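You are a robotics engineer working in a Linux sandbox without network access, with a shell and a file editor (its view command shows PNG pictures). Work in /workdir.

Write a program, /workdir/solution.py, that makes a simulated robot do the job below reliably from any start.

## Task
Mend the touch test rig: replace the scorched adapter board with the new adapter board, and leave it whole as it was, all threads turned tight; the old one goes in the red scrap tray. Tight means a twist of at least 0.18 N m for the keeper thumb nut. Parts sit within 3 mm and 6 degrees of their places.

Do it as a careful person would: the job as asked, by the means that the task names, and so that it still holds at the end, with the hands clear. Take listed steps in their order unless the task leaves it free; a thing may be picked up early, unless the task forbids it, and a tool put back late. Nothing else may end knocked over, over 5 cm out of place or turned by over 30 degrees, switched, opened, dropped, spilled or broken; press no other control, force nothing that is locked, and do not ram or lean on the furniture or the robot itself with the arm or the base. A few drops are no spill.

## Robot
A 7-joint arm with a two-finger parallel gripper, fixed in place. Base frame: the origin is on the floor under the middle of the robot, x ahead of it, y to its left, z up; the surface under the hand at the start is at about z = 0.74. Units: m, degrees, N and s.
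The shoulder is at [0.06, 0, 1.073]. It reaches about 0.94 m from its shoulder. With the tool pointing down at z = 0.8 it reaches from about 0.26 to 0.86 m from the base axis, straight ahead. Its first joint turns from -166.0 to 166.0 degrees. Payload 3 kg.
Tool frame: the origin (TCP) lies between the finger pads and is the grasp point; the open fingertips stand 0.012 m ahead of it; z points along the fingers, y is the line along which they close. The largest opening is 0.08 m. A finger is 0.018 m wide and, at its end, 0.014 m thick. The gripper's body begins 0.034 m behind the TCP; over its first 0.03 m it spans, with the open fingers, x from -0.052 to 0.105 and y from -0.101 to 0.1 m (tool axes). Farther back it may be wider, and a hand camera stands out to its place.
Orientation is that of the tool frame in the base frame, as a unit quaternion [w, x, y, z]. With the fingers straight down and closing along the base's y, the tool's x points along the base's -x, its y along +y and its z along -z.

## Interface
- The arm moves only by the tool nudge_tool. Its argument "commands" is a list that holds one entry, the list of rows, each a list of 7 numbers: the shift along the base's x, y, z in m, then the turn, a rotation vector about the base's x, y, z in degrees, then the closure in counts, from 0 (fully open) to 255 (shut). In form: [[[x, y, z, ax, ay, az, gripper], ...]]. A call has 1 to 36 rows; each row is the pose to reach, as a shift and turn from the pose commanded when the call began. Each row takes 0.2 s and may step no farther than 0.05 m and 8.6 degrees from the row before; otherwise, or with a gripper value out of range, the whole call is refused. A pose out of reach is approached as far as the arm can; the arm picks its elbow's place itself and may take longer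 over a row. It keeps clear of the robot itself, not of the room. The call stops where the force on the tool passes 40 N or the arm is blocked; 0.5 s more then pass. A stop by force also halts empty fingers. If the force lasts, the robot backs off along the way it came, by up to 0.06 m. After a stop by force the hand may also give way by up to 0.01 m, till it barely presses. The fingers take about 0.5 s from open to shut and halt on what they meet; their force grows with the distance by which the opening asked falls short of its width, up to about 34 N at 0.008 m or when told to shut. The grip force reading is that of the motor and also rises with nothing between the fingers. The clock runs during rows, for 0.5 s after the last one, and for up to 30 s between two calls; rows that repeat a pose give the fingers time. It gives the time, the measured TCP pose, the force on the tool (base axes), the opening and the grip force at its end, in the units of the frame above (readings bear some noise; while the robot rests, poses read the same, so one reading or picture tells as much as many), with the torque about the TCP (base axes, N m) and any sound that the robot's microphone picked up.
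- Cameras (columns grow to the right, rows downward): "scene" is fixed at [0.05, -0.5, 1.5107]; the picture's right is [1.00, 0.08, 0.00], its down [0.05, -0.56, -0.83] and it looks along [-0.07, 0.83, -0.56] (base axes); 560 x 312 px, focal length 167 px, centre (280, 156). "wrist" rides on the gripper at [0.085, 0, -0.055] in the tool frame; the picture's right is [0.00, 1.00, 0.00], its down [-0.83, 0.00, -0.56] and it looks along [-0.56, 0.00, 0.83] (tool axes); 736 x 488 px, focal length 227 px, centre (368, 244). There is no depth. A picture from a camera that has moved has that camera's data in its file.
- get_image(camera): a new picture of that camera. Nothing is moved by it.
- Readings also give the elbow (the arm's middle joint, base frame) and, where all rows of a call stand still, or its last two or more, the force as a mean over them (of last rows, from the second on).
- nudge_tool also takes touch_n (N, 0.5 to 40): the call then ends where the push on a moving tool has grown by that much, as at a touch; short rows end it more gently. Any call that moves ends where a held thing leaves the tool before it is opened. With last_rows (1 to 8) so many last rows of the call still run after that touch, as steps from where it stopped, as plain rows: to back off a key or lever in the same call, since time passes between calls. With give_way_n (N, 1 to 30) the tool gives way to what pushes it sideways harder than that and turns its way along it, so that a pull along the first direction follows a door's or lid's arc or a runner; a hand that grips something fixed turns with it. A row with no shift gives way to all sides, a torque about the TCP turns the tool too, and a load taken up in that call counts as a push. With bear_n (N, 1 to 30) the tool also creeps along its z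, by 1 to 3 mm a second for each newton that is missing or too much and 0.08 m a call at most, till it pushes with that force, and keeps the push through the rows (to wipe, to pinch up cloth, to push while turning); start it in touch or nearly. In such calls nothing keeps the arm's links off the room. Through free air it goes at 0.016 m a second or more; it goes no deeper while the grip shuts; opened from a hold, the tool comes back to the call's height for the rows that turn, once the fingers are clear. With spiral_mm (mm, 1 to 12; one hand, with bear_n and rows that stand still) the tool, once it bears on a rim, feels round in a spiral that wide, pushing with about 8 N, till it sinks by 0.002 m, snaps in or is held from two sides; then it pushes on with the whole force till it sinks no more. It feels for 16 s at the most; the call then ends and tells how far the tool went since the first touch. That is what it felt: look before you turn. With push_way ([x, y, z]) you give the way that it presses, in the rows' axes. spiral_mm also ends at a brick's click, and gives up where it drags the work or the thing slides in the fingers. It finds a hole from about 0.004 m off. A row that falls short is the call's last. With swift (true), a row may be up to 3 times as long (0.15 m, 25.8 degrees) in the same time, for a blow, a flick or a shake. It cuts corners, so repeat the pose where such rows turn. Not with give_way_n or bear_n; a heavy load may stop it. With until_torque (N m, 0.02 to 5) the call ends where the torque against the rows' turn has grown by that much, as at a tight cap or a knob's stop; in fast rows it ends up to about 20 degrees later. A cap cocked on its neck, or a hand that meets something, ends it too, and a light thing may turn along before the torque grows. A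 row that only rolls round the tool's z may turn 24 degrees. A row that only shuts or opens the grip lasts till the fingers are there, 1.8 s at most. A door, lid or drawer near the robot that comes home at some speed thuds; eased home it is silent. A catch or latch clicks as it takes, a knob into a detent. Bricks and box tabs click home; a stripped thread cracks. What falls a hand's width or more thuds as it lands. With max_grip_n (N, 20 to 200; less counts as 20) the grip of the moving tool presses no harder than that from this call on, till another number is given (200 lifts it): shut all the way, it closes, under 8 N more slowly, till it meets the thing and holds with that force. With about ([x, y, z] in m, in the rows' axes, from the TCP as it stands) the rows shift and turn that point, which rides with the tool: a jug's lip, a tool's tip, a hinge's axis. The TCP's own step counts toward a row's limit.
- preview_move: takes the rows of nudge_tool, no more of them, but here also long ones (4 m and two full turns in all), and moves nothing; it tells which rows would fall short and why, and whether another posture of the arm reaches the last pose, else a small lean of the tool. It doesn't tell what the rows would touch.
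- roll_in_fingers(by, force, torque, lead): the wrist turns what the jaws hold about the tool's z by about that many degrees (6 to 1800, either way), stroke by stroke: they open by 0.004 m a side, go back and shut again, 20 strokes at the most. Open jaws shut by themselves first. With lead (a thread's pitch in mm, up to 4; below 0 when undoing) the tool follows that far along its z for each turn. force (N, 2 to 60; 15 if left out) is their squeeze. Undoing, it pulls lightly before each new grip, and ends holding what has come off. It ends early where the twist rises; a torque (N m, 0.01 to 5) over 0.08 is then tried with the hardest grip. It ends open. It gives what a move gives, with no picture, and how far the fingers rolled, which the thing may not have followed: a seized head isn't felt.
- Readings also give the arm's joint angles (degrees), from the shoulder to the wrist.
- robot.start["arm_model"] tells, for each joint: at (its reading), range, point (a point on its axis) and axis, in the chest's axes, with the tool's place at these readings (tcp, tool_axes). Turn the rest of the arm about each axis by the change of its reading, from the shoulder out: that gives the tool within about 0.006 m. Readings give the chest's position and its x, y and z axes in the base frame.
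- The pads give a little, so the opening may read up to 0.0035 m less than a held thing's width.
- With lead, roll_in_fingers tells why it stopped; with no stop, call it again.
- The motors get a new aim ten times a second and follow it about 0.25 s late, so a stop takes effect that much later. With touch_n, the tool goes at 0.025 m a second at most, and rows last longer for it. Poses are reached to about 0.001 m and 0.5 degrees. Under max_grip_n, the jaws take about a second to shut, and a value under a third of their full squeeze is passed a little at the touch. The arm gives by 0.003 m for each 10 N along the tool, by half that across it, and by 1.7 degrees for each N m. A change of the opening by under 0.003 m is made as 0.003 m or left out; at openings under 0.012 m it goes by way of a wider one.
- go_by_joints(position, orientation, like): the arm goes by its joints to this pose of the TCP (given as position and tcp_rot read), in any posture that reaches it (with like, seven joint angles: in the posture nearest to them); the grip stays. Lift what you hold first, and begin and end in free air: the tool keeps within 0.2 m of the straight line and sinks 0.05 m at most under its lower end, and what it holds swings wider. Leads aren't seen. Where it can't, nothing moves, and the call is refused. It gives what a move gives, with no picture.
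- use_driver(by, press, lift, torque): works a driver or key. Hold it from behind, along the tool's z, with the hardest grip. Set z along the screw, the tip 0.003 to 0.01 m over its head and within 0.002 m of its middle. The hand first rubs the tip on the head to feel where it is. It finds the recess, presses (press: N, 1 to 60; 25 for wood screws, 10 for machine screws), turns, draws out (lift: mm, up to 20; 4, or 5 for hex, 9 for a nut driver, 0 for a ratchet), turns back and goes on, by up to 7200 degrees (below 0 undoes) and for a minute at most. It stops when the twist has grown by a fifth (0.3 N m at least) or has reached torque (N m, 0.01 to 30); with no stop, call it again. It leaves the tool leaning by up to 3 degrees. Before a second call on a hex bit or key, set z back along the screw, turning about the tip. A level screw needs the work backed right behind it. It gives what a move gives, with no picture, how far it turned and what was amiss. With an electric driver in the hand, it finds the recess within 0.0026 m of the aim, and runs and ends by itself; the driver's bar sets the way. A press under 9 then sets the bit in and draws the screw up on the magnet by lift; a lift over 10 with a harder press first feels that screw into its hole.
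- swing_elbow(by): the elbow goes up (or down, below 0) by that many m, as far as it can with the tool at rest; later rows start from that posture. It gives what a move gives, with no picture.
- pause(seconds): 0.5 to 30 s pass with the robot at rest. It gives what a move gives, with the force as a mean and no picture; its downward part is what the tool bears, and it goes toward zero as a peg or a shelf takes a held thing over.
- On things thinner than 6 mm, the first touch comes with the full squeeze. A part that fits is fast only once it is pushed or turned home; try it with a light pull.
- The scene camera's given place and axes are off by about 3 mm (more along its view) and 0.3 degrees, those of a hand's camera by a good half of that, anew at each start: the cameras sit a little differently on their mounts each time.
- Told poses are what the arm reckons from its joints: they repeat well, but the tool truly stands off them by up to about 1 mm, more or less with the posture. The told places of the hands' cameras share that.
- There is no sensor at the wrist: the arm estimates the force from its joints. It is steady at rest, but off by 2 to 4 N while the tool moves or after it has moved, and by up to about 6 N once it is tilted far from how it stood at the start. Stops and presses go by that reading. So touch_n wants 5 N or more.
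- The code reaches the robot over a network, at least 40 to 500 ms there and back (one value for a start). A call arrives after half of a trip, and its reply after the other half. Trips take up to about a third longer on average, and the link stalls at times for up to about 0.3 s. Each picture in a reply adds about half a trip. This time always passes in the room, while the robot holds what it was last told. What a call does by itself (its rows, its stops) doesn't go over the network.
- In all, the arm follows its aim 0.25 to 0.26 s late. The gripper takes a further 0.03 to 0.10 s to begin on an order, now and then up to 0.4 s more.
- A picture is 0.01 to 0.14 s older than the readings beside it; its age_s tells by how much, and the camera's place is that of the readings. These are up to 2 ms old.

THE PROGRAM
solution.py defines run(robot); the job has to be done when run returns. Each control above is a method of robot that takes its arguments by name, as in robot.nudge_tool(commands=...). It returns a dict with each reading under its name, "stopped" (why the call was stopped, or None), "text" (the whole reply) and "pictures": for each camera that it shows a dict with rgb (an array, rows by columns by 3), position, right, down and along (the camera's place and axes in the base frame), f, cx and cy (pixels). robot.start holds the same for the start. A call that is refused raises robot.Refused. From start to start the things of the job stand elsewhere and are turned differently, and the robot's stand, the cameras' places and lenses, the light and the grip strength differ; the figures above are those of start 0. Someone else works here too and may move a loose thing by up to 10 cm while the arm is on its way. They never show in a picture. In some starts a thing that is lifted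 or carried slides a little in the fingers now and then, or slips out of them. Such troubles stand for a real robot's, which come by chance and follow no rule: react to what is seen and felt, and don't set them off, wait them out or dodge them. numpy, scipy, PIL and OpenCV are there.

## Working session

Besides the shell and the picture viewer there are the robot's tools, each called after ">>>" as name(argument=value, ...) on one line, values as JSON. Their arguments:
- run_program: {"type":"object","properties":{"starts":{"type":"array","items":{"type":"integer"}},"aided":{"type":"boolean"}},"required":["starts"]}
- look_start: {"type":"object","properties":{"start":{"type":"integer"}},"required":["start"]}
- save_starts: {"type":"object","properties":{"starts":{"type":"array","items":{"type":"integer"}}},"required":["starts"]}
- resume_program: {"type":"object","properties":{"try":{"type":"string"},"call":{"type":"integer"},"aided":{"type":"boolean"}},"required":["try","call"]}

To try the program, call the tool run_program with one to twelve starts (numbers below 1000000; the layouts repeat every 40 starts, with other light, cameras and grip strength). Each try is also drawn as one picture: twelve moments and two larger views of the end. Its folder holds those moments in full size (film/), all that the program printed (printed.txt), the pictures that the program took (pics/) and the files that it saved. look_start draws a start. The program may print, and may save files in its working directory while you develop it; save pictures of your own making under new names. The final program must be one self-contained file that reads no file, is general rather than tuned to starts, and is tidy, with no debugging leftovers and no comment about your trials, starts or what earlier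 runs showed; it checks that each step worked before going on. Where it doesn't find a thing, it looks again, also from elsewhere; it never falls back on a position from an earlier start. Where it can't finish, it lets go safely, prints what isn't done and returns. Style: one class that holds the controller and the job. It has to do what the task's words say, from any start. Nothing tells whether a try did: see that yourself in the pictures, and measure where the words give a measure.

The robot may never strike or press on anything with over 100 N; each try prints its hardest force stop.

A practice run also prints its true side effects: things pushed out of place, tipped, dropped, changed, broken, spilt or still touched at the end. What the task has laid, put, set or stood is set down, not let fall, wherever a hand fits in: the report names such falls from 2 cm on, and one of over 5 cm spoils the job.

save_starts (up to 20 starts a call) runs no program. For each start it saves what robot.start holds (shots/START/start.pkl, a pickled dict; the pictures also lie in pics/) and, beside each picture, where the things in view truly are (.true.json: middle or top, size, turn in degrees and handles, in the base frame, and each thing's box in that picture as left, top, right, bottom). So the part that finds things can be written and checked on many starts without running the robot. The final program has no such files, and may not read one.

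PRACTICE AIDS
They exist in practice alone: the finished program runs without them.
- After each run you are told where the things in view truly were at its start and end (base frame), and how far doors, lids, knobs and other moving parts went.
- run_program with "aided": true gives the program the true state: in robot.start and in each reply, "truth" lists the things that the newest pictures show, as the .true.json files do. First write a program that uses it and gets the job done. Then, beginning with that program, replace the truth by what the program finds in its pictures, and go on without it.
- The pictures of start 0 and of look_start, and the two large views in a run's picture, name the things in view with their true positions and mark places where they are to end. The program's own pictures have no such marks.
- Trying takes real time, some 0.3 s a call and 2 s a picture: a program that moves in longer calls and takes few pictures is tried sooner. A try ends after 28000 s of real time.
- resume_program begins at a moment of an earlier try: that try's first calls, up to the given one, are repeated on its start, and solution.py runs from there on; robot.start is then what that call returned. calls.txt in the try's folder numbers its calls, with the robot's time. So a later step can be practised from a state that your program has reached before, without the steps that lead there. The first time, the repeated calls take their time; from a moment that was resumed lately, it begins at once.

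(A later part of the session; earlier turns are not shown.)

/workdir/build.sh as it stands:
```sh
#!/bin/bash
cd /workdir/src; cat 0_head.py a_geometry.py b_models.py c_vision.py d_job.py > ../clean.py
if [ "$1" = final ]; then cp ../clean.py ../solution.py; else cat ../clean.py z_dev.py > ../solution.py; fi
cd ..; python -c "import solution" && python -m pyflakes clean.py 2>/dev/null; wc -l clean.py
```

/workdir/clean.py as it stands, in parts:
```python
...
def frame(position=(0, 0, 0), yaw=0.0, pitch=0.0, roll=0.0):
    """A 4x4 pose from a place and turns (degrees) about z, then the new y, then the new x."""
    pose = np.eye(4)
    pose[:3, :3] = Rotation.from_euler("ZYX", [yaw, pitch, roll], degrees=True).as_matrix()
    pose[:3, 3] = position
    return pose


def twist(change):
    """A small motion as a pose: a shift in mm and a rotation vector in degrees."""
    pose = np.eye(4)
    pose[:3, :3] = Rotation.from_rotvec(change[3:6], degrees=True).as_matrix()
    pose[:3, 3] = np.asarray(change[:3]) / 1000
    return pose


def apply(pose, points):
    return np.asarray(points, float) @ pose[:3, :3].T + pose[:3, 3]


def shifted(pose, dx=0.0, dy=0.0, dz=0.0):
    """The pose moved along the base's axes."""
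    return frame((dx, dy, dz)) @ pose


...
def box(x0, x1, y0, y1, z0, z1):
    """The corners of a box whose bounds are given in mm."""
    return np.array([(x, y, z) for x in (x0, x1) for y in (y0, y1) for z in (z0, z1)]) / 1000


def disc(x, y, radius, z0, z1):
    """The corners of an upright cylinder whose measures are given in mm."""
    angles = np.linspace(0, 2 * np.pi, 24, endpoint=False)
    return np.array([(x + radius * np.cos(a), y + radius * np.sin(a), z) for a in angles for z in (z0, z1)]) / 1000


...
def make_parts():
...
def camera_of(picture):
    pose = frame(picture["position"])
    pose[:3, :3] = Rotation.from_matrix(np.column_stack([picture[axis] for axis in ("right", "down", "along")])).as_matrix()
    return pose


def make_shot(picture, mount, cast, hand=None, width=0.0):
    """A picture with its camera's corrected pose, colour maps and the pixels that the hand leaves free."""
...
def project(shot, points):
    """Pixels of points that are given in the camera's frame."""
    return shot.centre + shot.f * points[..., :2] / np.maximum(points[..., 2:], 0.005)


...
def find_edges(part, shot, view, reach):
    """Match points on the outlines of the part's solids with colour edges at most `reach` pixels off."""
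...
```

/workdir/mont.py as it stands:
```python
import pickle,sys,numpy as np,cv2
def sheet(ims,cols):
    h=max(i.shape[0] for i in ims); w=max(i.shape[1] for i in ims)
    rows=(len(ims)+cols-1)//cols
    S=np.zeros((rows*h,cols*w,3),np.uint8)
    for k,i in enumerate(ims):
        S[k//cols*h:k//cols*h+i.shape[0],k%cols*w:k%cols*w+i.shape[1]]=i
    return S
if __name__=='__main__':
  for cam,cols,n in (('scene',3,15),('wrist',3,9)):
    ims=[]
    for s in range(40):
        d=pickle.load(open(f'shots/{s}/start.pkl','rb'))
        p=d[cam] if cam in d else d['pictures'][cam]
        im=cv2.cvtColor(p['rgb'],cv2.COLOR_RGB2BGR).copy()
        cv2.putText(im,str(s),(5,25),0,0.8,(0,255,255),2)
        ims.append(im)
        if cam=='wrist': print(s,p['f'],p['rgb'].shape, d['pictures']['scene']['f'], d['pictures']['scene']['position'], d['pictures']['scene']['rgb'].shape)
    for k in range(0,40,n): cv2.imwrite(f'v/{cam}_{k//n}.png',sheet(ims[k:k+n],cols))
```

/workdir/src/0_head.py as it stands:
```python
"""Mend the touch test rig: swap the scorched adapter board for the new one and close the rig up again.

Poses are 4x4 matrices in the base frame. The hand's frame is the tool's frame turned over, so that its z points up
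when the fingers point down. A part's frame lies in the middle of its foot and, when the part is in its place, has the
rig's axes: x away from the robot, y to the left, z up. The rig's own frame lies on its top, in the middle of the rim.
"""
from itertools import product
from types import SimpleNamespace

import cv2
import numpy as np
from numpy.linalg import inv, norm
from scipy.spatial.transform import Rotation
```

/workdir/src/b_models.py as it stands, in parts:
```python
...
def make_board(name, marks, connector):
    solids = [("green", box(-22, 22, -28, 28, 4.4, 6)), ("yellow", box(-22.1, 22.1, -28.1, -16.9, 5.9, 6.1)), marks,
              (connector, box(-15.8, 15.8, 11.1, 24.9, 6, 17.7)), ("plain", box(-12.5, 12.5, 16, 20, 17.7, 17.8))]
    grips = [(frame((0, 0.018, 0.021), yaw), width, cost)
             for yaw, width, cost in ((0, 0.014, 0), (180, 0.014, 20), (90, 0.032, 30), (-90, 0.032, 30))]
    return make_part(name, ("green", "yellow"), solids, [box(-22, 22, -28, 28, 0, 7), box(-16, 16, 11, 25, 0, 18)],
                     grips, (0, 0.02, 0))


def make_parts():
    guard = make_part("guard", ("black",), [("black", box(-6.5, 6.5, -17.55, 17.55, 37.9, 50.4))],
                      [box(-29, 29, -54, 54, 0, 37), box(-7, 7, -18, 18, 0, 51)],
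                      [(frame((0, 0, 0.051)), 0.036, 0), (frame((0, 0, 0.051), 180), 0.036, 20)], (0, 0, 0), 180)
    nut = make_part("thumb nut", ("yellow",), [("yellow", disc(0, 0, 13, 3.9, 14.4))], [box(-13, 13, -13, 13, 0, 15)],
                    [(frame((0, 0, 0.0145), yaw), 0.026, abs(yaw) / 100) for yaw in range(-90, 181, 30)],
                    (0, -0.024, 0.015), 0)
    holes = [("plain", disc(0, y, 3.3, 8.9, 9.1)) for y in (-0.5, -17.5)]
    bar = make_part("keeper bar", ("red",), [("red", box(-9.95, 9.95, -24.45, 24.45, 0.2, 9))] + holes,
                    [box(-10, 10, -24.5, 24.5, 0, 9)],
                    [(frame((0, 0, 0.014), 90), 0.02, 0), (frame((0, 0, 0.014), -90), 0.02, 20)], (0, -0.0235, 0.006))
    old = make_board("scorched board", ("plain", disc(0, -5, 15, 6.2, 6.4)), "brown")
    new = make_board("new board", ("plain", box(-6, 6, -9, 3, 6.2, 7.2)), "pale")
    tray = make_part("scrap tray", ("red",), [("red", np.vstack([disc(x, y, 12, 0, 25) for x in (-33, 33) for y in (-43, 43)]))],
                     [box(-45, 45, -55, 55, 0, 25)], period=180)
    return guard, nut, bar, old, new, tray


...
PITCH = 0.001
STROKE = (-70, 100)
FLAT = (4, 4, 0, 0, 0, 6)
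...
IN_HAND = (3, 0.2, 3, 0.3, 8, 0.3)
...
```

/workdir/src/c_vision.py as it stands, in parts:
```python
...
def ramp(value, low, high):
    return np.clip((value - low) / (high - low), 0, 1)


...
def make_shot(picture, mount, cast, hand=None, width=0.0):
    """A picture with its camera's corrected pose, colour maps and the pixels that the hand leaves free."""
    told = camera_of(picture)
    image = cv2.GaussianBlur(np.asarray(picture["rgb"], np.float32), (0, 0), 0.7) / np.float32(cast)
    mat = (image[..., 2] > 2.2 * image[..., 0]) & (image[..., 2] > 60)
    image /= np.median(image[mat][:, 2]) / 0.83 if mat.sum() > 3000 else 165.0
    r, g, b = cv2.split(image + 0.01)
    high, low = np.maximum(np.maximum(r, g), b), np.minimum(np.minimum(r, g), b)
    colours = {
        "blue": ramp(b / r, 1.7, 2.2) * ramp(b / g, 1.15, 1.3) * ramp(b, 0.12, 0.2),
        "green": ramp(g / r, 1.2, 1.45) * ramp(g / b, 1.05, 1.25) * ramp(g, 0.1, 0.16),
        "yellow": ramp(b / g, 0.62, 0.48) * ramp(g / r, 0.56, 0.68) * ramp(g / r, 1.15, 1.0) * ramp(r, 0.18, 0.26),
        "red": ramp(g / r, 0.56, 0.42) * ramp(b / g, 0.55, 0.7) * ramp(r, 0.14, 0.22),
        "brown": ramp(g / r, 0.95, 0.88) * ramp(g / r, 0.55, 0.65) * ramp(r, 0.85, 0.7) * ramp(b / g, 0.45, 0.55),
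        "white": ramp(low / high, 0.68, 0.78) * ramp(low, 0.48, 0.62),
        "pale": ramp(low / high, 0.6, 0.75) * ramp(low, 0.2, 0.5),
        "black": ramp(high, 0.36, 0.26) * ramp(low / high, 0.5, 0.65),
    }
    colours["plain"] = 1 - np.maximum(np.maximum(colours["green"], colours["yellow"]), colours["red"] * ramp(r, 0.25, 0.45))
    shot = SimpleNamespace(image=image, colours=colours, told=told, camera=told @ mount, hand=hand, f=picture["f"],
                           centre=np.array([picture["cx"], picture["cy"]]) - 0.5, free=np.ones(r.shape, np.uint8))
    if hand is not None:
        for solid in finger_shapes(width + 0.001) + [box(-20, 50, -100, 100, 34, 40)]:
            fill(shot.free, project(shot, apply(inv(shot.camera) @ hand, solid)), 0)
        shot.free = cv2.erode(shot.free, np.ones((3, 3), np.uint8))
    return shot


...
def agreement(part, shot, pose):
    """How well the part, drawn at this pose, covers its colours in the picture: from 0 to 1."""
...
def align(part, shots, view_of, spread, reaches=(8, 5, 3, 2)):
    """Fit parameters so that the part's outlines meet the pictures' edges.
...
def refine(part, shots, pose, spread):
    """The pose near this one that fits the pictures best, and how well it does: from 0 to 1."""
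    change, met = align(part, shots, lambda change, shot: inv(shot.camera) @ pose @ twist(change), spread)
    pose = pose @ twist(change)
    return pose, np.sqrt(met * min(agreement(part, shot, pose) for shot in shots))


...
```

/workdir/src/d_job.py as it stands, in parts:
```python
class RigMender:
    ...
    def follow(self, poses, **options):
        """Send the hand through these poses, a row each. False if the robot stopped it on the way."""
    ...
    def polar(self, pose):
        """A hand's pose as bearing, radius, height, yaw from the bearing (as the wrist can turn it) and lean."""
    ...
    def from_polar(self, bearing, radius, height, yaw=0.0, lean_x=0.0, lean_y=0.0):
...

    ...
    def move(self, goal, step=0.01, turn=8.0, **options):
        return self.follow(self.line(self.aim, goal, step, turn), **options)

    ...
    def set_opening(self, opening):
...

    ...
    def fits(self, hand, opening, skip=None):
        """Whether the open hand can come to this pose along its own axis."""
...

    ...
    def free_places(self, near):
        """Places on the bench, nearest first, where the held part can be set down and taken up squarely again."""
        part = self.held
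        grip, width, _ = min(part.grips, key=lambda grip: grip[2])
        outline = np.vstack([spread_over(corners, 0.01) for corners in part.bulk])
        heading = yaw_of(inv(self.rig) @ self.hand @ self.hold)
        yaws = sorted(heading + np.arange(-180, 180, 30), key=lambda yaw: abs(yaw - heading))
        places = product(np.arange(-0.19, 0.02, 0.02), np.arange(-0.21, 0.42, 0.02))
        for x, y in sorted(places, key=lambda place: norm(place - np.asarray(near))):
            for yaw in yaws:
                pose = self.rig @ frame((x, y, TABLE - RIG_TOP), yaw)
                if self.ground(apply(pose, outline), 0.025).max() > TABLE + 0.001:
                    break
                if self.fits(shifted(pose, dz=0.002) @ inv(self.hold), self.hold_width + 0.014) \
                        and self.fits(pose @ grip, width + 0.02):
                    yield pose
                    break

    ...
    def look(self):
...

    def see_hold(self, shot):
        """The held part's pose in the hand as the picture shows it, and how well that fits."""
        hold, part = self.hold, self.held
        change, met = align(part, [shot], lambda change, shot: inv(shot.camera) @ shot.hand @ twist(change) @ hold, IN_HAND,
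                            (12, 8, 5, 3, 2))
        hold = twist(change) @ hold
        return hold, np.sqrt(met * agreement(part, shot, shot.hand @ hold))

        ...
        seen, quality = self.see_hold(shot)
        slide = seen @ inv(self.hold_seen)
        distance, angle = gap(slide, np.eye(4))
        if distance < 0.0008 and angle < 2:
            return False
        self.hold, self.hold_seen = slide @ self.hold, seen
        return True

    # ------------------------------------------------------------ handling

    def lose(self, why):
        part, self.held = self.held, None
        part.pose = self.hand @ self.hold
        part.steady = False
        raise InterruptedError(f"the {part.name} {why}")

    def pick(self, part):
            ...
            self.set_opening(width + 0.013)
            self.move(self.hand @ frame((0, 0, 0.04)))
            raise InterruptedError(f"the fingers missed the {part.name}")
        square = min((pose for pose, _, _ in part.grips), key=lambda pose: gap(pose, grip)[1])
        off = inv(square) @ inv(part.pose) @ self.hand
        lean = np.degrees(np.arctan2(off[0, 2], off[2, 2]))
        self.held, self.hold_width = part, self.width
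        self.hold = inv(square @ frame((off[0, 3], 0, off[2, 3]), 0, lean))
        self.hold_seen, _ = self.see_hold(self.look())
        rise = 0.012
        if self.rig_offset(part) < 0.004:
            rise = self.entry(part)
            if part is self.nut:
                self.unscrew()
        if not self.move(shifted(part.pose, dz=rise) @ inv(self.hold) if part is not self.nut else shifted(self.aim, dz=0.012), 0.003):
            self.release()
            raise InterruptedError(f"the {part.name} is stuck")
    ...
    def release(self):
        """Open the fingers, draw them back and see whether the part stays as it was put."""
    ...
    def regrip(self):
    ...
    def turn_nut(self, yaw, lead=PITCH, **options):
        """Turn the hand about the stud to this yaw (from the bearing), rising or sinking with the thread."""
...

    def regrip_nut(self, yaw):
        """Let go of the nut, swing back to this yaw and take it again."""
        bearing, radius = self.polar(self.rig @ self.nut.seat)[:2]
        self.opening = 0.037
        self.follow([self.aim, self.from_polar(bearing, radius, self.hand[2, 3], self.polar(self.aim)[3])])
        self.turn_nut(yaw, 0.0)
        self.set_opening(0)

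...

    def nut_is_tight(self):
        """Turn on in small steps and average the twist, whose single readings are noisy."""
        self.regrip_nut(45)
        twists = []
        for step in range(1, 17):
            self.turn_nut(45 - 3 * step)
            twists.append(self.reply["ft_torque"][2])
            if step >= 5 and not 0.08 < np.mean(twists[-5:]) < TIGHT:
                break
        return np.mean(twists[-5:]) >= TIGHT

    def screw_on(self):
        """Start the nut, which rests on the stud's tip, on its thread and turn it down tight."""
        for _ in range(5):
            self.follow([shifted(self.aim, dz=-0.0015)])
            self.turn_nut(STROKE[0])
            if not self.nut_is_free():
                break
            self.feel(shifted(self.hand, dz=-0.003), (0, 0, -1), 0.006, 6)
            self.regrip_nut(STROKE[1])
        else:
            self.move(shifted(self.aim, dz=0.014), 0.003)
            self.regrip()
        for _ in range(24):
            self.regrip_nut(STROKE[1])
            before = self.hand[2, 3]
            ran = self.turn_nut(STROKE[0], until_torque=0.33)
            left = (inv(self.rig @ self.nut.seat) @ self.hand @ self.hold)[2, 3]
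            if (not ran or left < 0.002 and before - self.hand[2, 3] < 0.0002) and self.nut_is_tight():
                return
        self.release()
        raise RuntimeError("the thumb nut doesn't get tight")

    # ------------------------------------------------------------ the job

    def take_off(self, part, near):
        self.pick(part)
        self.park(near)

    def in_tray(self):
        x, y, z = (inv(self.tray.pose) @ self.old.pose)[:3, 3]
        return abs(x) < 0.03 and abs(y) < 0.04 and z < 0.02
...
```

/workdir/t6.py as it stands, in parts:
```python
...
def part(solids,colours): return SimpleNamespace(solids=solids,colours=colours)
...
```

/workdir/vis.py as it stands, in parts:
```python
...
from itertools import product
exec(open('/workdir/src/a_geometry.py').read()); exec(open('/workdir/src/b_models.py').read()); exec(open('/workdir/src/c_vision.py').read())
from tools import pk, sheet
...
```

```bash
cd /workdir; grep -v "^ *\[pic [0-9]*\] $" runs/015_start0/log.txt | cut -c1-170 | head -130
```

```text
[pic 2]  new(-53, 401, -27, 49, 0) bar(2, -25, 10, 0, 0) nut(2, -26, 22, 0, 0) guard(2, -2, 26, 0, 0) scorched(2, 18, 9, 0, 0) tray(-10, -287, -24, 0, 0)
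sight scrap tray True (-11.7 -283.6 -36.0 y-1.0 t0.0)
sight new board True (-60.0 402.4 -35.6 y50.9 t3.9)
calibrate True (0.1 0.3 1.1 r[ 0.1 -0.  -0. ]) (663.4 86.3 776.0 r[0.  0.  0.2]) [0.99 1.01 1.  ]
> take_off guard t=19
  plan_grip (0.0 0.0 51.0 r[0. 0. 0.]) 0.036
  [pic 6]  new(-56, 402, -27, 49, 0) bar(1, -24, 10, 0, 0) nut(1, -25, 22, 0, 0) guard(1, -1, 26, 0, 0) scorched(1, 19, 9, 0, 0) tray(-11, -286, -24, 0, 0)
    q=0.93
  confirm guard True (0.4 0.1 0.0 y0.0 t0.0)
  feel short 0.3 off [0.2 0.1]
  see_hold (-0.8 0.0 0.8 r[-0.  -1.7  0. ]) q=0.96
  * call 17 ['heard: pop'] None
  held (-0.4 0.0 50.8 r[0. 0. 0.]) 0.0354
  > park  t=31
    [pic 8]  guard(-170, 49, 15, 0, 0)
    see_hold (-0.8 0.0 0.8 r[-0.  -1.7  0. ]) q=0.99
    feel short -0.2 off [-0.3 -0.4]
    [pic 9]  guard(-170, 48, -11, 0, 0)
      q=0.94
    confirm guard True (-170.5 49.7 -36.0 y-0.5 t0.0)
> take_off thumb nut t=41
  plan_grip (0.0 0.0 14.5 r[0. 0. 0.]) 0.026
    q=0.95
  confirm thumb nut True (0.3 -24.2 15.0 y-0.0 t0.0)
  feel short 0.5 off [ 0.4 -0.6]
  [pic 11]  carton(314, -348, 15, 1, 0)
  see_hold (0.2 0.0 0.1 r[ 0.  -0.6  0. ]) q=0.98
  > unscrew  t=51
  held (0.4 0.0 15.1 r[0. 0. 0.]) 0.0246
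  > park  t=188
    [pic 12]  nut(-110, -111, -9, 153, 0)
    see_hold (0.1 0.0 -4.5 r[-0.   0.5  0. ]) q=0.63
    has_slid True (-109.8 -109.9 3.7 y105.8 t0.3)
    [pic 13]  nut(-110, -111, -4, 153, 1)
    see_hold (0.9 0.0 -0.7 r[ 0.  -1.7  0. ]) q=0.60
    has_slid True (-109.6 -110.2 8.4 y105.8 t0.8)
    [pic 14]  nut(-110, -112, -3, 153, 0)
    see_hold (0.1 0.0 0.1 r[ 0.  -0.6  0. ]) q=0.59
    feel short -0.0 off [-0.3 -0.3]
    [pic 15]  nut(-109, -112, -29, 153, 0)
      q=0.85
    confirm thumb nut True (-110.0 -109.9 -36.0 y105.7 t0.0)
> take_off keeper bar t=200
  plan_grip (0.0 0.0 14.0 r[ 0.  0. 90.]) 0.02
    q=0.84
  confirm keeper bar True (-0.0 -23.2 6.0 y-0.1 t0.0)
  feel short 0.1 off [-0.   0.1]
  see_hold (0.4 0.1 -0.5 r[ 0.  -0.3 -0.1]) q=0.75
  held (-0.0 -0.0 14.0 r[-0.1  0.1 90. ]) 0.0195
  > park  t=213
    [pic 18]  bar(-30, -131, -7, -1, 0)
    see_hold (-0.6 0.1 0.1 r[ 0.  -0.4 -0.1]) q=0.64
    has_slid True (-30.1 -130.0 2.7 y89.3 t0.0)
    [pic 19]  bar(-30, -130, -7, -1, 0)
    see_hold (0.0 0.1 -0.2 r[ 0.  -0.2 -0.1]) q=0.65
    feel short 0.8 off [0.1 0.2]
    [pic 20]  bar(-30, -130, -32, -1, 0)
      q=0.78
    confirm keeper bar True (-30.5 -128.9 -36.0 y-0.8 t0.0)
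> discard  t=224
  plan_grip (0.0 18.0 21.0 r[0. 0. 0.]) 0.014
    q=0.75
  confirm scorched board True (0.1 20.1 0.0 y-0.1 t0.0)
  feel short 0.4 off [-0.9  0.6]
  [pic 22]  scorched(1, 20, 10, 0, 2)
  see_hold (-0.7 0.0 1.8 r[-0.8  0.   0.4]) q=0.70
  held (-0.2 18.0 21.8 r[ 0.  -0.3  0. ]) 0.0131
  [pic 23]  scorched(-12, -290, 18, -1, 3) carton(314, -456, 15, -1, 0)
  see_hold (-0.5 -0.1 1.6 r[-0.7 -0.1  0.4]) q=0.68
  sight scrap tray True (-12.0 -285.0 -36.0 y0.1 t0.0)
  feel short 0.1 off [0.5 0.2]
  [pic 24]  scorched(-12, -290, -23, -1, 0) carton(314, -348, 15, 1, 0) carton(314, -456, 15, -1, 0)
    q=0.74
  confirm scorched board True (-10.8 -289.3 -32.0 y-1.0 t0.0)
> install new board t=250
  sight new board True (-57.4 402.8 -35.7 y49.2 t3.9)
  sight new board True (-57.3 402.9 -35.7 y50.0 t3.9)
    q=0.78
    q=0.78
  survey new board None (-56.9 403.1 -35.7 y49.4 t0.0)
  plan_grip (0.0 18.0 21.0 r[0. 0. 0.]) 0.014
    q=0.74
  confirm new board True (-56.9 402.9 -35.7 y49.2 t0.0)
  feel short 0.6 off [0.2 0.5]
  [pic 28]  new(-57, 403, -27, 49, 0)
  see_hold (-0.0 0.1 0.2 r[0.4 0.3 0.1]) q=0.79
  held (0.2 18.0 21.6 r[0.  0.1 0. ]) 0.0131
  [pic 29]  new(0, 20, 22, 0, 0)
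  see_hold (-0.4 0.1 0.3 r[0.4 0.2 0.2]) q=0.83
  feel short 0.4 off [-0.  -0.2]
  press False (0.4 37.8 21.8 y-0.0 t0.4)
  [pic 30]  new(1, 19, 9, 0, 0)
    q=0.75
  confirm new board True (0.0 20.0 0.0 y0.1 t0.0)
> install keeper bar t=288
  plan_grip (0.0 0.0 14.0 r[ 0.  0. 90.]) 0.02
  [pic 31]  carton(314, -348, 15, 1, 0)
    q=0.79
  confirm keeper bar True (-30.6 -128.9 -36.0 y-0.9 t0.0)
  feel short 0.4 off [-0.4 -0.7]
  see_hold (-1.4 0.1 0.5 r[ 0.  -0.3 -0.1]) q=0.63
  held (-0.0 -0.4 14.4 r[ 0.3 -0.3 90. ]) 0.0195
  [pic 33]  bar(1, -25, 38, 0, 0)
  see_hold (1.0 0.1 -1.1 r[ 0.  -0.8 -0.2]) q=0.78
  has_slid True (0.4 -24.0 48.5 y90.4 t0.8)
  [pic 34]  bar(1, -27, 40, 0, 0)
  see_hold (-1.3 0.1 0.4 r[ 0.  -0.5 -0.1]) q=0.80
  feel short 15.9 off [ 0.3 -0.4]
  [pic 35]  bar(0, -28, 40, 0, 0)
  see_hold (-1.4 0.1 0.5 r[ 0.  -0.3 -0.1]) q=0.81
  feel short 15.6 off [ 0.3 -1.1]
  [pic 36]  bar(1, -27, 40, 0, 1)
  see_hold (-1.4 0.1 0.5 r[ 0.  -0.3 -0.1]) q=0.81
  feel short 15.6 off [-0.3 -0.4]
  [pic 37]  bar(-1, -27, 40, 0, 1)
  see_hold (-1.5 0.2 0.6 r[ 0.  -0.3 -0.2]) q=0.81
  feel short -1.1 off [ 1.7 -0.9]
  press False (-0.2 -24.6 21.0 y90.1 t0.2)
  [pic 38]  bar(0, -25, 10, 0, 0)
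    q=0.81
  confirm keeper bar True (-0.6 -23.9 6.0 y0.1 t0.0)
> install thumb nut t=346
  plan_grip (0.0 0.0 14.5 r[0. 0. 0.]) 0.026
    q=0.87
  confirm thumb nut True (-109.9 -109.9 -36.0 y105.7 t0.0)
  feel short 0.4 off [-0.5  0.1]
  [pic 40]  nut(-110, -112, -28, 153, 0)
  see_hold (3.5 -0.0 -4.2 r[-0.  14.8  0. ]) q=0.73
  held (-0.4 0.0 14.9 r[0.  0.1 0. ]) 0.0246
  [pic 41]  nut(1, -26, 42, 153, 0)
```

```bash
cd /workdir; cat > rv.py <<'E'
import pickle,glob
exec(open('/workdir/clean.py').read())
from mont import sheet
PARTS={p.name:p for p in make_parts()}
def load(run,n):
    d=pickle.load(open(glob.glob(f'/workdir/runs/{run}*')[0]+'/shot_%03d.pkl'%n,'rb')); p=d['pic']; p['rgb']=cv2.imdecode(p['rgb'],1)
    sh=make_shot(p,d['mount'],d['cast'],camera_of(p)@d['hfc'],d['width']); return sh,d
def show(part,shot,pose,z=3,half=55,label='',gain=200,reach=0,cls=None):
    view=inv(shot.camera)@pose
    c=project(shot,apply(view,np.vstack([s[1] for s in part.solids]).mean(0))).round().astype(int)
    M=np.float32([[z,0,-(c[0]-half)*z+(z-1)/2],[0,z,-(c[1]-half)*z+(z-1)/2]])
    src=shot.image if cls is None else np.dstack([shot.colours[cls]]*3)
    im=np.clip(cv2.warpAffine(src*(0.6+0.4*shot.free[...,None]).astype(np.float32),M,(2*half*z,2*half*z),flags=cv2.INTER_CUBIC)[...,::-1]*gain,0,255).astype(np.uint8).copy()
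    for col,s in part.solids:
        p=(project(shot,apply(view,s))-c+half)*z+(z-1)/2
        cv2.polylines(im,[cv2.convexHull(np.round(p*16).astype(np.int32))],True,(255,0,255),1,cv2.LINE_AA,4)
    if reach:
        e,_=find_edges(part,shot,view,reach); q=project(shot,apply(view,e[:,:3])); q=q+e[:,3:5]*(e[:,5]-(q*e[:,3:5]).sum(1))[:,None]
        for u in (q-c+half)*z+(z-1)/2: cv2.circle(im,tuple(np.round(u).astype(int).tolist()),1,(255,255,0),-1)
    cv2.putText(im,label,(4,16),0,0.5,(0,255,255),1)
    return im
def full(shot,gain=180,z=1): return cv2.resize(np.clip(shot.image[...,::-1]*gain,0,255).astype(np.uint8),None,fx=z,fy=z)
E
cat > t9.py <<'E'
from rv import *
ims=[]
for n,cls in ((12,None),(12,'yellow'),(40,None),(17,None),(32,None),(32,'red'),(33,None),(22,None),(29,None),(7,None)):
    sh,d=load('015',n); ims.append(show(PARTS[d['held']],sh,sh.hand@d['hold'],label=str(n),reach=8,cls=cls,half=60))
cv2.imwrite('v/a.png',sheet(ims,5))
E
python t9.py
```

```text
(no output)
```

View /workdir/v/a.png

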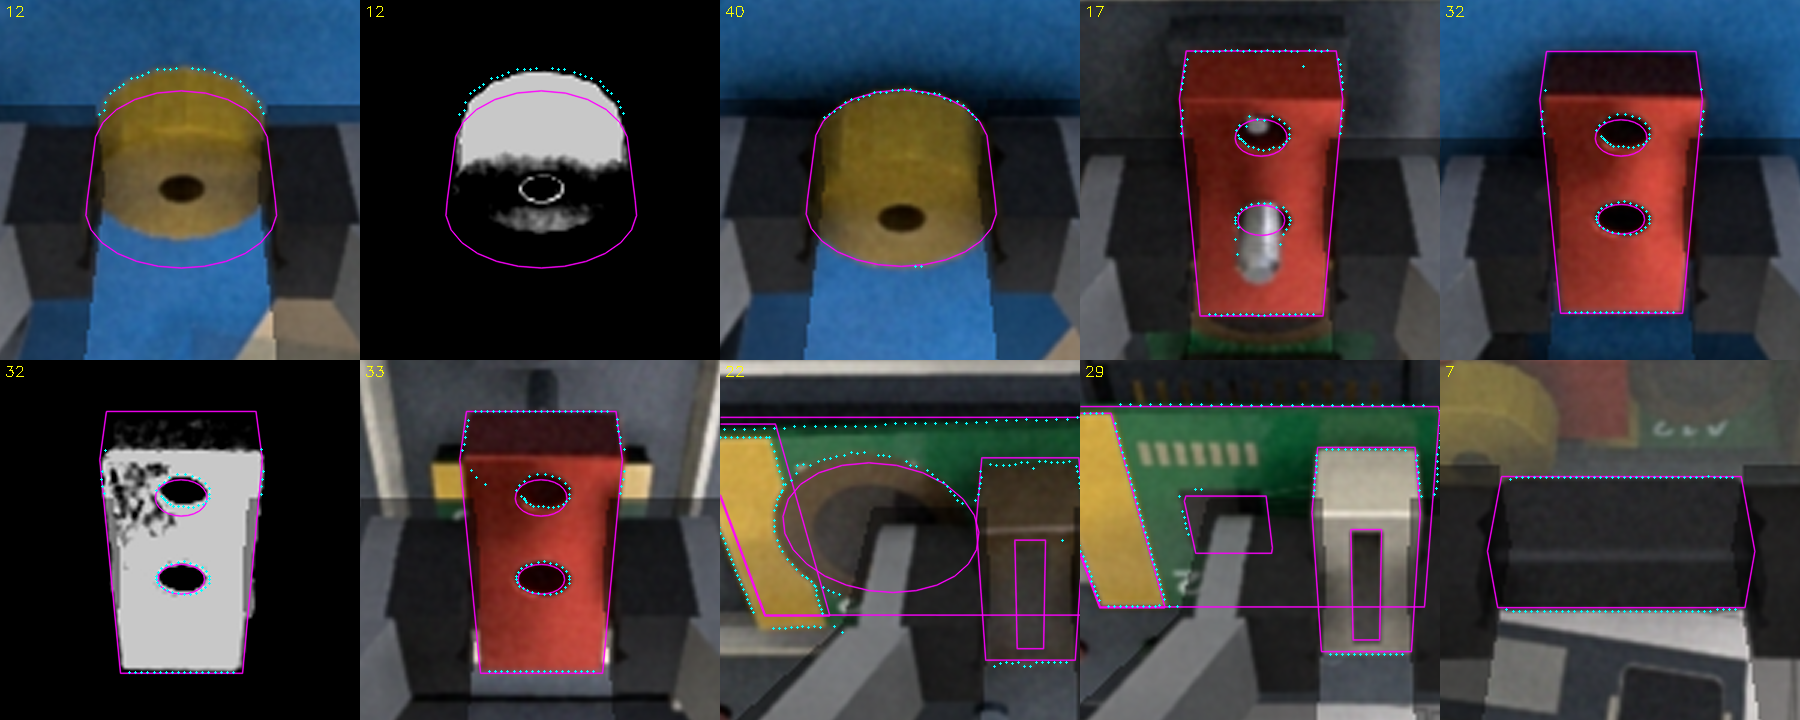

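```bash
cd /workdir; python - <<'E'
s=open('src/c_vision.py').read()
s=s.replace('"yellow": ramp(b / g, 0.62, 0.48) * ramp(g / r, 0.56, 0.68) * ramp(g / r, 1.15, 1.0) * ramp(r, 0.18, 0.26)','"yellow": ramp(b / g, 0.78, 0.55) * ramp(g / r, 0.58, 0.7) * ramp(g / r, 1.15, 1.0) * ramp(r, 0.25, 0.4)')
s=s.replace('"red": ramp(g / r, 0.56, 0.42) * ramp(b / g, 0.55, 0.7) * ramp(r, 0.14, 0.22)','"red": ramp(g / r, 0.72, 0.54) * ramp(b / g, 0.35, 0.5) * ramp(r, 0.1, 0.18)')
open('src/c_vision.py','w').write(s)
s=open('src/b_models.py').read()
s=s.replace('''[("yellow", disc(0, 0, 13, 3.9, 14.4))], [box(-13, 13, -13, 13, 0, 15)],''','''[("yellow", disc(0, 0, 13, 3.9, 14.4)), ("plain", disc(0, 0, 3.1, 14.4, 14.5))],
                    [box(-13, 13, -13, 13, 0, 15)],''')
s=s.replace("disc(0, y, 3.3, 8.9, 9.1)) for y in (-0.5, -17.5)","disc(0, y, 3.4, 8.9, 9)) for y in (-0.5, -18.5)")
open('src/b_models.py','w').write(s)
E
./build.sh; cat > t9.py <<'E'
from rv import *
import copy
# fit sub-solids relative to the main body
def sub(name,k,ns,held):
    P=PARTS[name]; out=[]
    for n in ns:
        sh,d=load('015',n); pose=sh.hand@d['hold'] if held else d['poses'][name]
        body=copy.copy(P); body.solids=P.solids[:1]
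        if not held: pose,_=refine(body,[sh],pose,FLAT)
        one=copy.copy(P); one.solids=[P.solids[k]]; c=P.solids[k][1].mean(0)
        q,m=align(one,[sh],lambda q,s: inv(s.camera)@pose@frame(c)@twist(q)@np.diag([1+q[6]/10,1+q[6]/10,1,1])@frame(-c),(3,3,0,0,0,0,3),(4,3,2,2))
        out.append((n,*np.round(c[:2]*1000+q[:2],2).tolist(),round(1+q[6]/10,2),round(m,2)))
    print(name,k,out)
sub('keeper bar',1,(20,31),0); sub('keeper bar',2,(20,31),0); sub('keeper bar',1,(18,32,33),1); sub('keeper bar',2,(18,32,33),1)
sub('thumb nut',1,(10,15,39),0); sub('thumb nut',1,(11,40),1); sub('new board',4,(27,30),0); sub('new board',2,(27,30),0); sub('scorched board',2,(21,24),0)
for name,ns in (('guard',(7,8)),('thumb nut',(11,12,13,14,40,41)),('keeper bar',(17,18,19,32,33,34,35)),('scorched board',(22,23)),('new board',(28,29))):
    P=PARTS[name]
    for n in ns:
        sh,d=load('015',n)
        if n in (7,11,17,22,28,32,40): h0=d['hold']
        h=h0 if n not in (12,13,14) else frame((0,0,-0.0045))@h0
        c,met=align(P,[sh],lambda c,s: inv(s.camera)@s.hand@twist(c)@h,IN_HAND,(5,3,2))
        print(name,n,np.round(c[[0,2,4]],2),'met %.2f ag %.2f'%(met,agreement(P,sh,sh.hand@twist(c)@h)))
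E
python t9.py
```

```text
972 clean.py
keeper bar 1 [(20, -0.14, -0.67, np.float64(1.11), np.float64(1.0)), (31, -0.09, -0.64, np.float64(1.09), np.float64(1.0))]
keeper bar 2 [(20, -0.13, -18.76, np.float64(0.94), np.float64(1.0)), (31, -0.09, -18.66, np.float64(0.94), np.float64(1.0))]
keeper bar 1 [(18, -0.27, -0.44, np.float64(1.11), np.float64(1.0)), (32, -0.24, -0.61, np.float64(1.11), np.float64(1.0)), (33, -0.26, -0.59, np.float64(1.11), np.float64(1.0))]
keeper bar 2 [(18, -0.36, -18.41, np.float64(0.94), np.float64(1.0)), (32, -0.44, -18.73, np.float64(0.93), np.float64(1.0)), (33, -0.43, -18.7, np.float64(0.94), np.float64(0.96))]
thumb nut 1 [(10, 0.55, 0.06, np.float64(1.03), np.float64(1.0)), (15, 0.46, -0.13, np.float64(1.01), np.float64(1.0)), (39, 0.48, -0.17, np.float64(1.01), np.float64(1.0))]
thumb nut 1 [(11, 1.16, 0.14, np.float64(1.05), np.float64(1.0)), (40, 0.99, 0.07, np.float64(1.03), np.float64(1.0))]
new board 4 [(27, -0.0, 18.0, np.float64(1.0), 0.0), (30, -0.0, 18.0, np.float64(1.0), 0.0)]
new board 2 [(27, -1.67, -3.69, np.float64(1.03), np.float64(1.0)), (30, 0.49, -4.09, np.float64(1.02), np.float64(1.0))]
scorched board 2 [(21, -1.46, -5.24, np.float64(1.03), np.float64(0.44)), (24, -2.27, -5.16, np.float64(1.03), np.float64(0.46))]
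guard 7 [-0.78  0.75 -1.57] met 1.00 ag 0.92
guard 8 [-0.86  0.83 -1.69] met 1.00 ag 0.97
thumb nut 11 [-1.3   1.46  1.99] met 1.00 ag 0.91
thumb nut 12 [-0.29  0.54  1.6 ] met 0.97 ag 0.79
thumb nut 13 [-0.12  0.4   1.67] met 0.99 ag 0.77
thumb nut 14 [-0.21  0.48  1.7 ] met 0.98 ag 0.78
thumb nut 40 [-1.83  1.7   2.21] met 0.96 ag 0.84
thumb nut 41 [-1.24  1.33  2.33] met 0.96 ag 0.83
keeper bar 17 [ 0.04 -0.08  0.22] met 0.88 ag 0.87
keeper bar 18 [ 0.24 -0.12  0.29] met 0.92 ag 0.87
keeper bar 19 [ 0.17 -0.05  0.37] met 0.91 ag 0.88
keeper bar 32 [ 0.06 -0.11  0.09] met 0.87 ag 0.85
keeper bar 33 [ 0.26 -0.31  0.13] met 0.90 ag 0.88
keeper bar 34 [ 0.33 -0.38  0.07] met 0.91 ag 0.89
keeper bar 35 [ 0.23 -0.3   0.12] met 0.90 ag 0.89
scorched board 22 [-0.66  1.8   0.01] met 0.61 ag 0.82
scorched board 23 [-0.49  1.64 -0.12] met 0.57 ag 0.77
new board 28 [-0.02  0.24  0.28] met 0.74 ag 0.85
new board 29 [-0.39  0.37  0.17] met 0.78 ag 0.90
```

```bash
cd /workdir; python - <<'E'
s=open('src/b_models.py').read()
s=s.replace('("plain", disc(0, 0, 3.1, 14.4, 14.5))','("plain", disc(0, 0, 3.15, 15, 15.1))')
s=s.replace('holes = [("plain", disc(0, y, 3.4, 8.9, 9)) for y in (-0.5, -18.5)]','holes = [("plain", disc(0, -0.6, 3.75, 8.9, 9)), ("plain", disc(0, -18.6, 3.2, 8.9, 9))]')
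s=s.replace(', ("plain", box(-12.5, 12.5, 16, 20, 17.7, 17.8))]',']').replace('box(-6, 6, -9, 3, 6.2, 7.2)','box(-6, 6, -10, 2, 6.2, 7.4)')
open('src/b_models.py','w').write(s)
s=open('src/d_job.py').read()
a=s.index('    def see_hold'); b=s.index('    # ------------------------------------------------------------ handling')
s=s[:a]+'''    def see_hold(self, shot, expected):
        """The held part's pose in the hand as the picture shows it, and how well that fits."""
        def fit(start):
            change, met = align(self.held, [shot], lambda change, _: view @ twist(change) @ start, IN_HAND, (5, 4, 3, 2))
            hold = twist(change) @ start
            return hold, np.sqrt(met * agreement(self.held, shot, shot.hand @ hold))

        view = inv(shot.camera) @ shot.hand
        best = fit(expected)
        if best[1] < 0.78:
            starts = [twist((x, 0, z, 0, lean, 0)) @ expected
                      for x, z, lean in product(range(-9, 10, 3), range(-9, 4, 3), range(-30, 31, 10))]
            starts.sort(key=lambda start: -agreement(self.held, shot, shot.hand @ start))
            other = max(map(fit, starts[:5]), key=lambda found: found[1])
            if other[1] > best[1] + 0.04:
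                best = other
        return best

    def has_slid(self, shot):
        """Whether the held part has moved in the fingers since it was last seen; if so, note where it is now."""
        seen, _ = self.see_hold(shot, self.hold_seen)
        before, now = (project(shot, apply(inv(shot.camera) @ shot.hand @ hold, self.held.solids[0][1]))
                       for hold in (self.hold_seen, seen))
        if norm(now - before, axis=1).mean() < 1.3:
            return False
        self.hold, self.hold_seen = seen @ inv(self.hold_seen) @ self.hold, seen
        return True

'''+s[b:]
s=s.replace("self.hold_seen, _ = self.see_hold(self.look())","self.hold_seen, _ = self.see_hold(self.look(), self.hold)")
a=s.index('    def regrip_nut'); b=s.index('    def nut_is_tight')
s=s[:a]+'''    def regrip_nut(self, yaw, height):
        """Let go of the nut, swing back to this yaw and take it again at this height."""
        bearing, radius = self.polar(self.rig @ self.nut.seat)[:2]
        level = self.from_polar(bearing, radius, height, self.polar(self.aim)[3])
        self.follow([level])
        self.opening = 0.037
        self.follow([level])
        self.turn_nut(yaw, 0.0)
        self.set_opening(0)

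    def nut_is_free(self):
        """Pull lightly at the nut: True if it comes along."""
        before = self.hand[2, 3]
        self.follow([shifted(self.aim, dz=before + 0.003 - self.aim[2, 3])] * 3)
        return self.hand[2, 3] - before > 0.0017

    def unscrew(self):
        start, turned = self.hand[2, 3], 0.0
        for _ in range(26):
            turned += STROKE[1] - self.polar(self.aim)[3]
            self.turn_nut(STROKE[1])
            height = min(self.hand[2, 3], start + PITCH * turned / 360)
            if self.nut_is_free():
                return
            self.regrip_nut(STROKE[0], height)
        self.release()
        raise RuntimeError("the thumb nut doesn't come off")

'''+s[b:]
s=s.replace("self.regrip_nut(45)","self.regrip_nut(45, self.hand[2, 3])").replace("self.regrip_nut(STROKE[1])","self.regrip_nut(STROKE[1], self.hand[2, 3])")
open('src/d_job.py','w').write(s)
E
./build.sh; sed -n 60,82p runs/015_start0/rows.txt | cut -c1-150; grep -v "^ *\[pic [0-9]*\] $" runs/015_start0/log.txt | cut -c1-170 | tail -n +131
```

```text
987 clean.py
71 135.2 14 {} [0.6639, 0.0621, 0.8128] [0.7, 0.2, -1.6] [0.29, 0.13, 0.04] 0.0248 33.6 -94.7  
72 136.4 3 {} [0.6639, 0.0621, 0.8129] [2.7, 0.3, -9.7] [0.33, 0.09, 0.04] 0.0248 34.1 -94.6  
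73 138.1 2 {} [0.664, 0.0621, 0.8129] [0.5, 0.0, -1.8] [0.32, 0.09, 0.01] 0.0368 0.0 -94.6  
74 140.4 8 {} [0.6639, 0.0625, 0.8132] [-1.3, 0.9, -2.2] [0.05, -0.18, 0.16] 0.0368 0.1 54.4  
75 141.7 2 {} [0.6639, 0.062, 0.8132] [-1.4, 1.6, -2.7] [0.02, -0.17, 0.07] 0.025 33.8 54.2  
76 145.3 14 {} [0.664, 0.062, 0.8138] [-0.7, -1.0, -1.7] [0.39, -0.14, 0.19] 0.025 33.8 -94.6  
77 146.6 3 {} [0.664, 0.062, 0.8139] [0.8, -0.6, -9.4] [0.38, -0.2, 0.21] 0.025 33.6 -94.6  
78 148.3 2 {} [0.664, 0.062, 0.8139] [-0.2, -0.8, -1.3] [0.32, -0.13, 0.18] 0.037 0.2 -94.6  
79 150.6 8 {} [0.6638, 0.0622, 0.814] [-0.5, -1.5, -2.5] [0.34, 0.0, 0.09] 0.037 0.0 54.4  
80 151.8 2 {} [0.664, 0.0618, 0.8142] [0.1, -2.1, -2.3] [0.45, 0.04, 0.06] 0.0246 34.0 54.2  
81 155.3 14 {} [0.6636, 0.0622, 0.8147] [-0.3, 1.3, -1.4] [0.09, 0.05, -0.1] 0.0246 33.9 -94.6  
82 156.6 3 {} [0.6636, 0.0622, 0.8148] [2.4, 1.1, -8.4] [0.1, 0.16, -0.1] 0.0246 34.3 -94.5  
83 158.1 2 {} [0.6637, 0.0622, 0.815] [-0.5, 0.7, -1.6] [0.01, 0.06, 0.03] 0.0366 0.0 -94.5  
84 160.4 8 {} [0.6634, 0.0621, 0.8152] [-1.4, 0.4, 0.1] [0.16, -0.01, 0.07] 0.0366 0.2 54.7  
85 161.7 2 {} [0.6636, 0.0619, 0.8152] [0.0, 0.6, 0.1] [0.06, 0.11, 0.0] 0.0248 34.0 54.5  
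86 165.2 14 {} [0.6638, 0.0618, 0.8156] [1.5, 0.4, -1.0] [0.06, 0.2, 0.05] 0.0248 33.7 -94.3  
87 166.5 3 {} [0.6638, 0.0618, 0.8156] [3.2, 0.7, -8.9] [0.06, 0.16, 0.09] 0.0248 33.6 -94.3  
88 168.2 2 {} [0.6639, 0.0618, 0.8156] [1.6, 0.5, -0.9] [0.02, 0.13, 0.07] 0.0368 0.1 -94.2  
89 170.4 8 {} [0.6635, 0.0622, 0.8159] [0.1, 0.4, -0.5] [0.21, -0.05, 0.06] 0.0368 0.0 55.0  
90 171.7 2 {} [0.6638, 0.0619, 0.8158] [-0.6, 1.2, -0.4] [0.16, -0.01, 0.1] 0.025 34.0 54.5  
91 175.2 14 {} [0.6639, 0.062, 0.8167] [0.0, -1.4, -2.1] [0.44, 0.05, 0.11] 0.025 33.9 -93.4  
92 176.5 3 {} [0.6639, 0.062, 0.8167] [1.6, -1.2, -9.9] [0.42, -0.03, 0.1] 0.025 33.8 -93.5  
93 178.2 2 {} [0.6639, 0.062, 0.8168] [-0.5, -1.2, -2.3] [0.41, -0.08, 0.07] 0.037 0.1 -93.5  
  see_hold (0.3 0.1 -0.1 r[ 0.  -0.1  0. ]) q=0.72
  has_slid True (-0.2 -24.7 49.1 y105.8 t0.5)
  [pic 42]  nut(1, -24, 38, 151, 15)
  see_hold (2.4 -0.1 -3.4 r[-0.  15.4  0. ]) q=0.95
  has_slid True (-0.6 -21.2 45.2 y105.6 t15.3)
  [pic 43]  nut(0, -23, 37, 151, 15)
  see_hold (3.1 -0.0 -4.4 r[-0. 15. -0.]) q=0.95
  > regrip  t=363
    > park  t=363
      !! park RuntimeError('there is no room to set the thumb nut down')
> park  t=363
  !! park RuntimeError('there is no room to set the thumb nut down')
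feel short 141.5 off [-36.4  -1.6]
[pic 44]  nut(1, -25, 28, 152, 0)
  q=0.78
confirm thumb nut True (0.7 -25.8 25.8 y105.5 t0.0)
end t=380 real=263 calls=221
```

```bash
cd /workdir; python - <<'E'
s=open('src/d_job.py').read()
s=s.replace("if self.fits(shifted(pose, dz=0.002) @ inv(self.hold), self.hold_width + 0.014)","if self.fits(shifted(pose, dz=0.008) @ inv(self.hold), self.hold_width + 0.014)")
a=s.index('    def screw_on'); b=s.index('    # ------------------------------------------------------------ the job')
s=s[:a]+'''    def screw_on(self):
        """Start the nut, which rests on the stud's tip, on its thread and turn it down tight."""
        height = self.hand[2, 3]
        for _ in range(5):
            self.follow([shifted(self.aim, dz=height - 0.0015 - self.aim[2, 3])])
            self.turn_nut(STROKE[0])
            height = min(height, self.hand[2, 3])
            if not self.nut_is_free():
                break
            self.regrip_nut(STROKE[1], height)
        else:
            self.move(shifted(self.aim, dz=0.014), 0.003)
            self.regrip()
        lowest = (self.rig @ self.nut.seat @ inv(self.hold))[2, 3]
        for _ in range(24):
            self.regrip_nut(STROKE[1], height)
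            before = self.hand[2, 3]
            ran = self.turn_nut(STROKE[0], until_torque=0.33)
            height = max(height - PITCH * (STROKE[1] - self.polar(self.aim)[3]) / 360, lowest)
            if (not ran or height < lowest + 0.002 and before - self.hand[2, 3] < 0.0002) and self.nut_is_tight(height):
                return
        self.release()
        raise RuntimeError("the thumb nut doesn't get tight")

'''+s[b:]
s=s.replace("def nut_is_tight(self):","def nut_is_tight(self, height):").replace("self.regrip_nut(45, self.hand[2, 3])","self.regrip_nut(45, height)")
open('src/d_job.py','w').write(s)
E
./build.sh
cat > lg.sh <<'E'
#!/bin/bash
# brief view of a run's logs: only the unusual lines
for d in /workdir/runs/$1_start*; do echo "== $(basename $d): $(tail -1 $d/log.txt)"; grep -nE "!!|has_slid|\* call|regrip|False|> scan|Traceback|Error|short (-?[0-9]{2,}|[2-9]|-[2-9])|q=0\.[0-5]" $d/log.txt | grep -vE "press False|heard: (pop|snap)'\] (None|stopped in row [0-9]+: the force)" | cut -c1-${2:-150} | head -${3:-14}; done
E
chmod +x lg.sh
```

```text
989 clean.py
```

>>> run_program(starts=[1,6,17,36], aided=true)

```text
start 1: the program ran to its end; ended at 418 s after 241 calls; force stops 2, the hardest at 52 N; side effects: none; picture: runs/016_start1/film.png
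truly, at the start (base frame, m): new adapter board middle [0.216, 0.839, 0.749], turned 69.0 degrees; keeper bar middle [0.461, 0.548, 0.786], turned -45.0 degrees; keeper thumb nut middle [0.462, 0.548, 0.798], turned -45.0 degrees; clear guard middle [0.445, 0.565, 0.802], turned -45.0 degrees; scorched adapter board middle [0.431, 0.579, 0.785], turned -45.0 degrees; red scrap tray top [0.639, 0.356, 0.744], turned -45.0 degrees
truly, at the end (base frame, m): new adapter board middle [0.205, 0.769, 0.755], turned -40.0 degrees; keeper bar middle [0.516, 0.452, 0.744], turned -45.0 degrees; keeper thumb nut middle [0.446, 0.41, 0.747], turned 121.0 degrees; clear guard middle [0.27, 0.462, 0.765], turned -50.0 degrees; scorched adapter board middle [0.643, 0.354, 0.753], turned -46.0 degrees; red scrap tray top [0.639, 0.356, 0.744], turned -45.0 degrees
Giving up: there is no room to set the new board down. Not done: put the new board in; put the keeper bar back; turn the thumb nut on tight; snap the guard back on.

start 6: the program ran to its end; ended at 551 s after 319 calls; force stops 0; side effects: none; picture: runs/016_start6/film.png
truly, at the start (base frame, m): new adapter board middle [0.623, 0.536, 0.755], turned -79.0 degrees; keeper bar middle [0.664, 0.162, 0.786], turned -90.0 degrees; keeper thumb nut middle [0.664, 0.161, 0.798], turned -90.0 degrees; clear guard middle [0.664, 0.185, 0.802], turned -90.0 degrees; scorched adapter board middle [0.664, 0.205, 0.785], turned -90.0 degrees; red scrap tray top [0.654, -0.1, 0.744], turned -90.0 degrees
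truly, at the end (base frame, m): new adapter board middle [0.664, 0.205, 0.785], turned -90.0 degrees; keeper bar middle [0.664, 0.162, 0.786], turned -90.0 degrees; keeper thumb nut middle [0.664, 0.161, 0.798], turned 32.0 degrees; clear guard middle [0.664, 0.185, 0.802], turned -90.0 degrees; scorched adapter board middle [0.656, -0.107, 0.753], turned -92.0 degrees; red scrap tray top [0.654, -0.1, 0.744], turned -90.0 degrees; red scrap tray middle [0.654, -0.1, 0.752], turned -90.0 degrees; test rig leaflet middle [0.908, 0.211, 0.873], turned -103.0 degrees
Trying again: the new board has to be taken anew.
The rig is mended.

start 17: the program ran to its end; ended at 262 s after 153 calls; force stops 0; side effects: none; picture: runs/016_start17/film.png
truly, at the start (base frame, m): new adapter board middle [0.687, -0.253, 0.749], turned 85.0 degrees; keeper bar middle [0.549, -0.461, 0.786], turned -135.0 degrees; keeper thumb nut middle [0.548, -0.462, 0.798], turned -135.0 degrees; clear guard middle [0.565, -0.445, 0.802], turned -135.0 degrees; scorched adapter board middle [0.579, -0.43, 0.785], turned -135.0 degrees; red scrap tray top [0.357, -0.639, 0.744], turned -135.0 degrees; red scrap tray middle [0.357, -0.639, 0.752], turned -135.0 degrees
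truly, at the end (base frame, m): new adapter board middle [0.687, -0.253, 0.749], turned 85.0 degrees; keeper bar middle [0.452, -0.516, 0.744], turned -135.0 degrees; keeper thumb nut middle [0.41, -0.445, 0.747], turned 22.0 degrees; clear guard middle [0.483, -0.287, 0.765], turned -135.0 degrees; scorched adapter board middle [0.353, -0.642, 0.753], turned -136.0 degrees; red scrap tray top [0.357, -0.639, 0.744], turned -135.0 degrees; test rig leaflet middle [0.813, -0.527, 0.873], turned -137.0 degrees
Giving up: there is no way to take the new board as it lies. Not done: put the new board in; put the keeper bar back; turn the thumb nut on tight; snap the guard back on.

start 36: the program ran to its end; ended at 504 s after 321 calls; force stops 0; side effects: none; picture: runs/016_start36/film.png
truly, at the start (base frame, m): new adapter board middle [0.324, 0.698, 0.761], turned 75.0 degrees; keeper bar middle [0.568, 0.513, 0.786], turned -45.0 degrees; keeper thumb nut middle [0.568, 0.513, 0.798], turned -45.0 degrees; clear guard middle [0.551, 0.53, 0.802], turned -45.0 degrees; scorched adapter board middle [0.537, 0.544, 0.785], turned -45.0 degrees; red scrap tray top [0.745, 0.321, 0.744], turned -45.0 degrees
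truly, at the end (base frame, m): new adapter board middle [0.537, 0.544, 0.785], turned -45.0 degrees; keeper bar middle [0.568, 0.513, 0.786], turned -45.0 degrees; keeper thumb nut middle [0.568, 0.513, 0.798], turned 57.0 degrees; clear guard middle [0.551, 0.53, 0.802], turned -45.0 degrees; scorched adapter board middle [0.749, 0.317, 0.753], turned -47.0 degrees; red scrap tray top [0.745, 0.321, 0.744], turned -45.0 degrees; red scrap tray middle [0.745, 0.321, 0.752], turned -45.0 degrees; test rig leaflet middle [0.608, 0.769, 0.873], turned -45.0 degrees
Trying again: the new board has to be taken anew.
The rig is mended.
```

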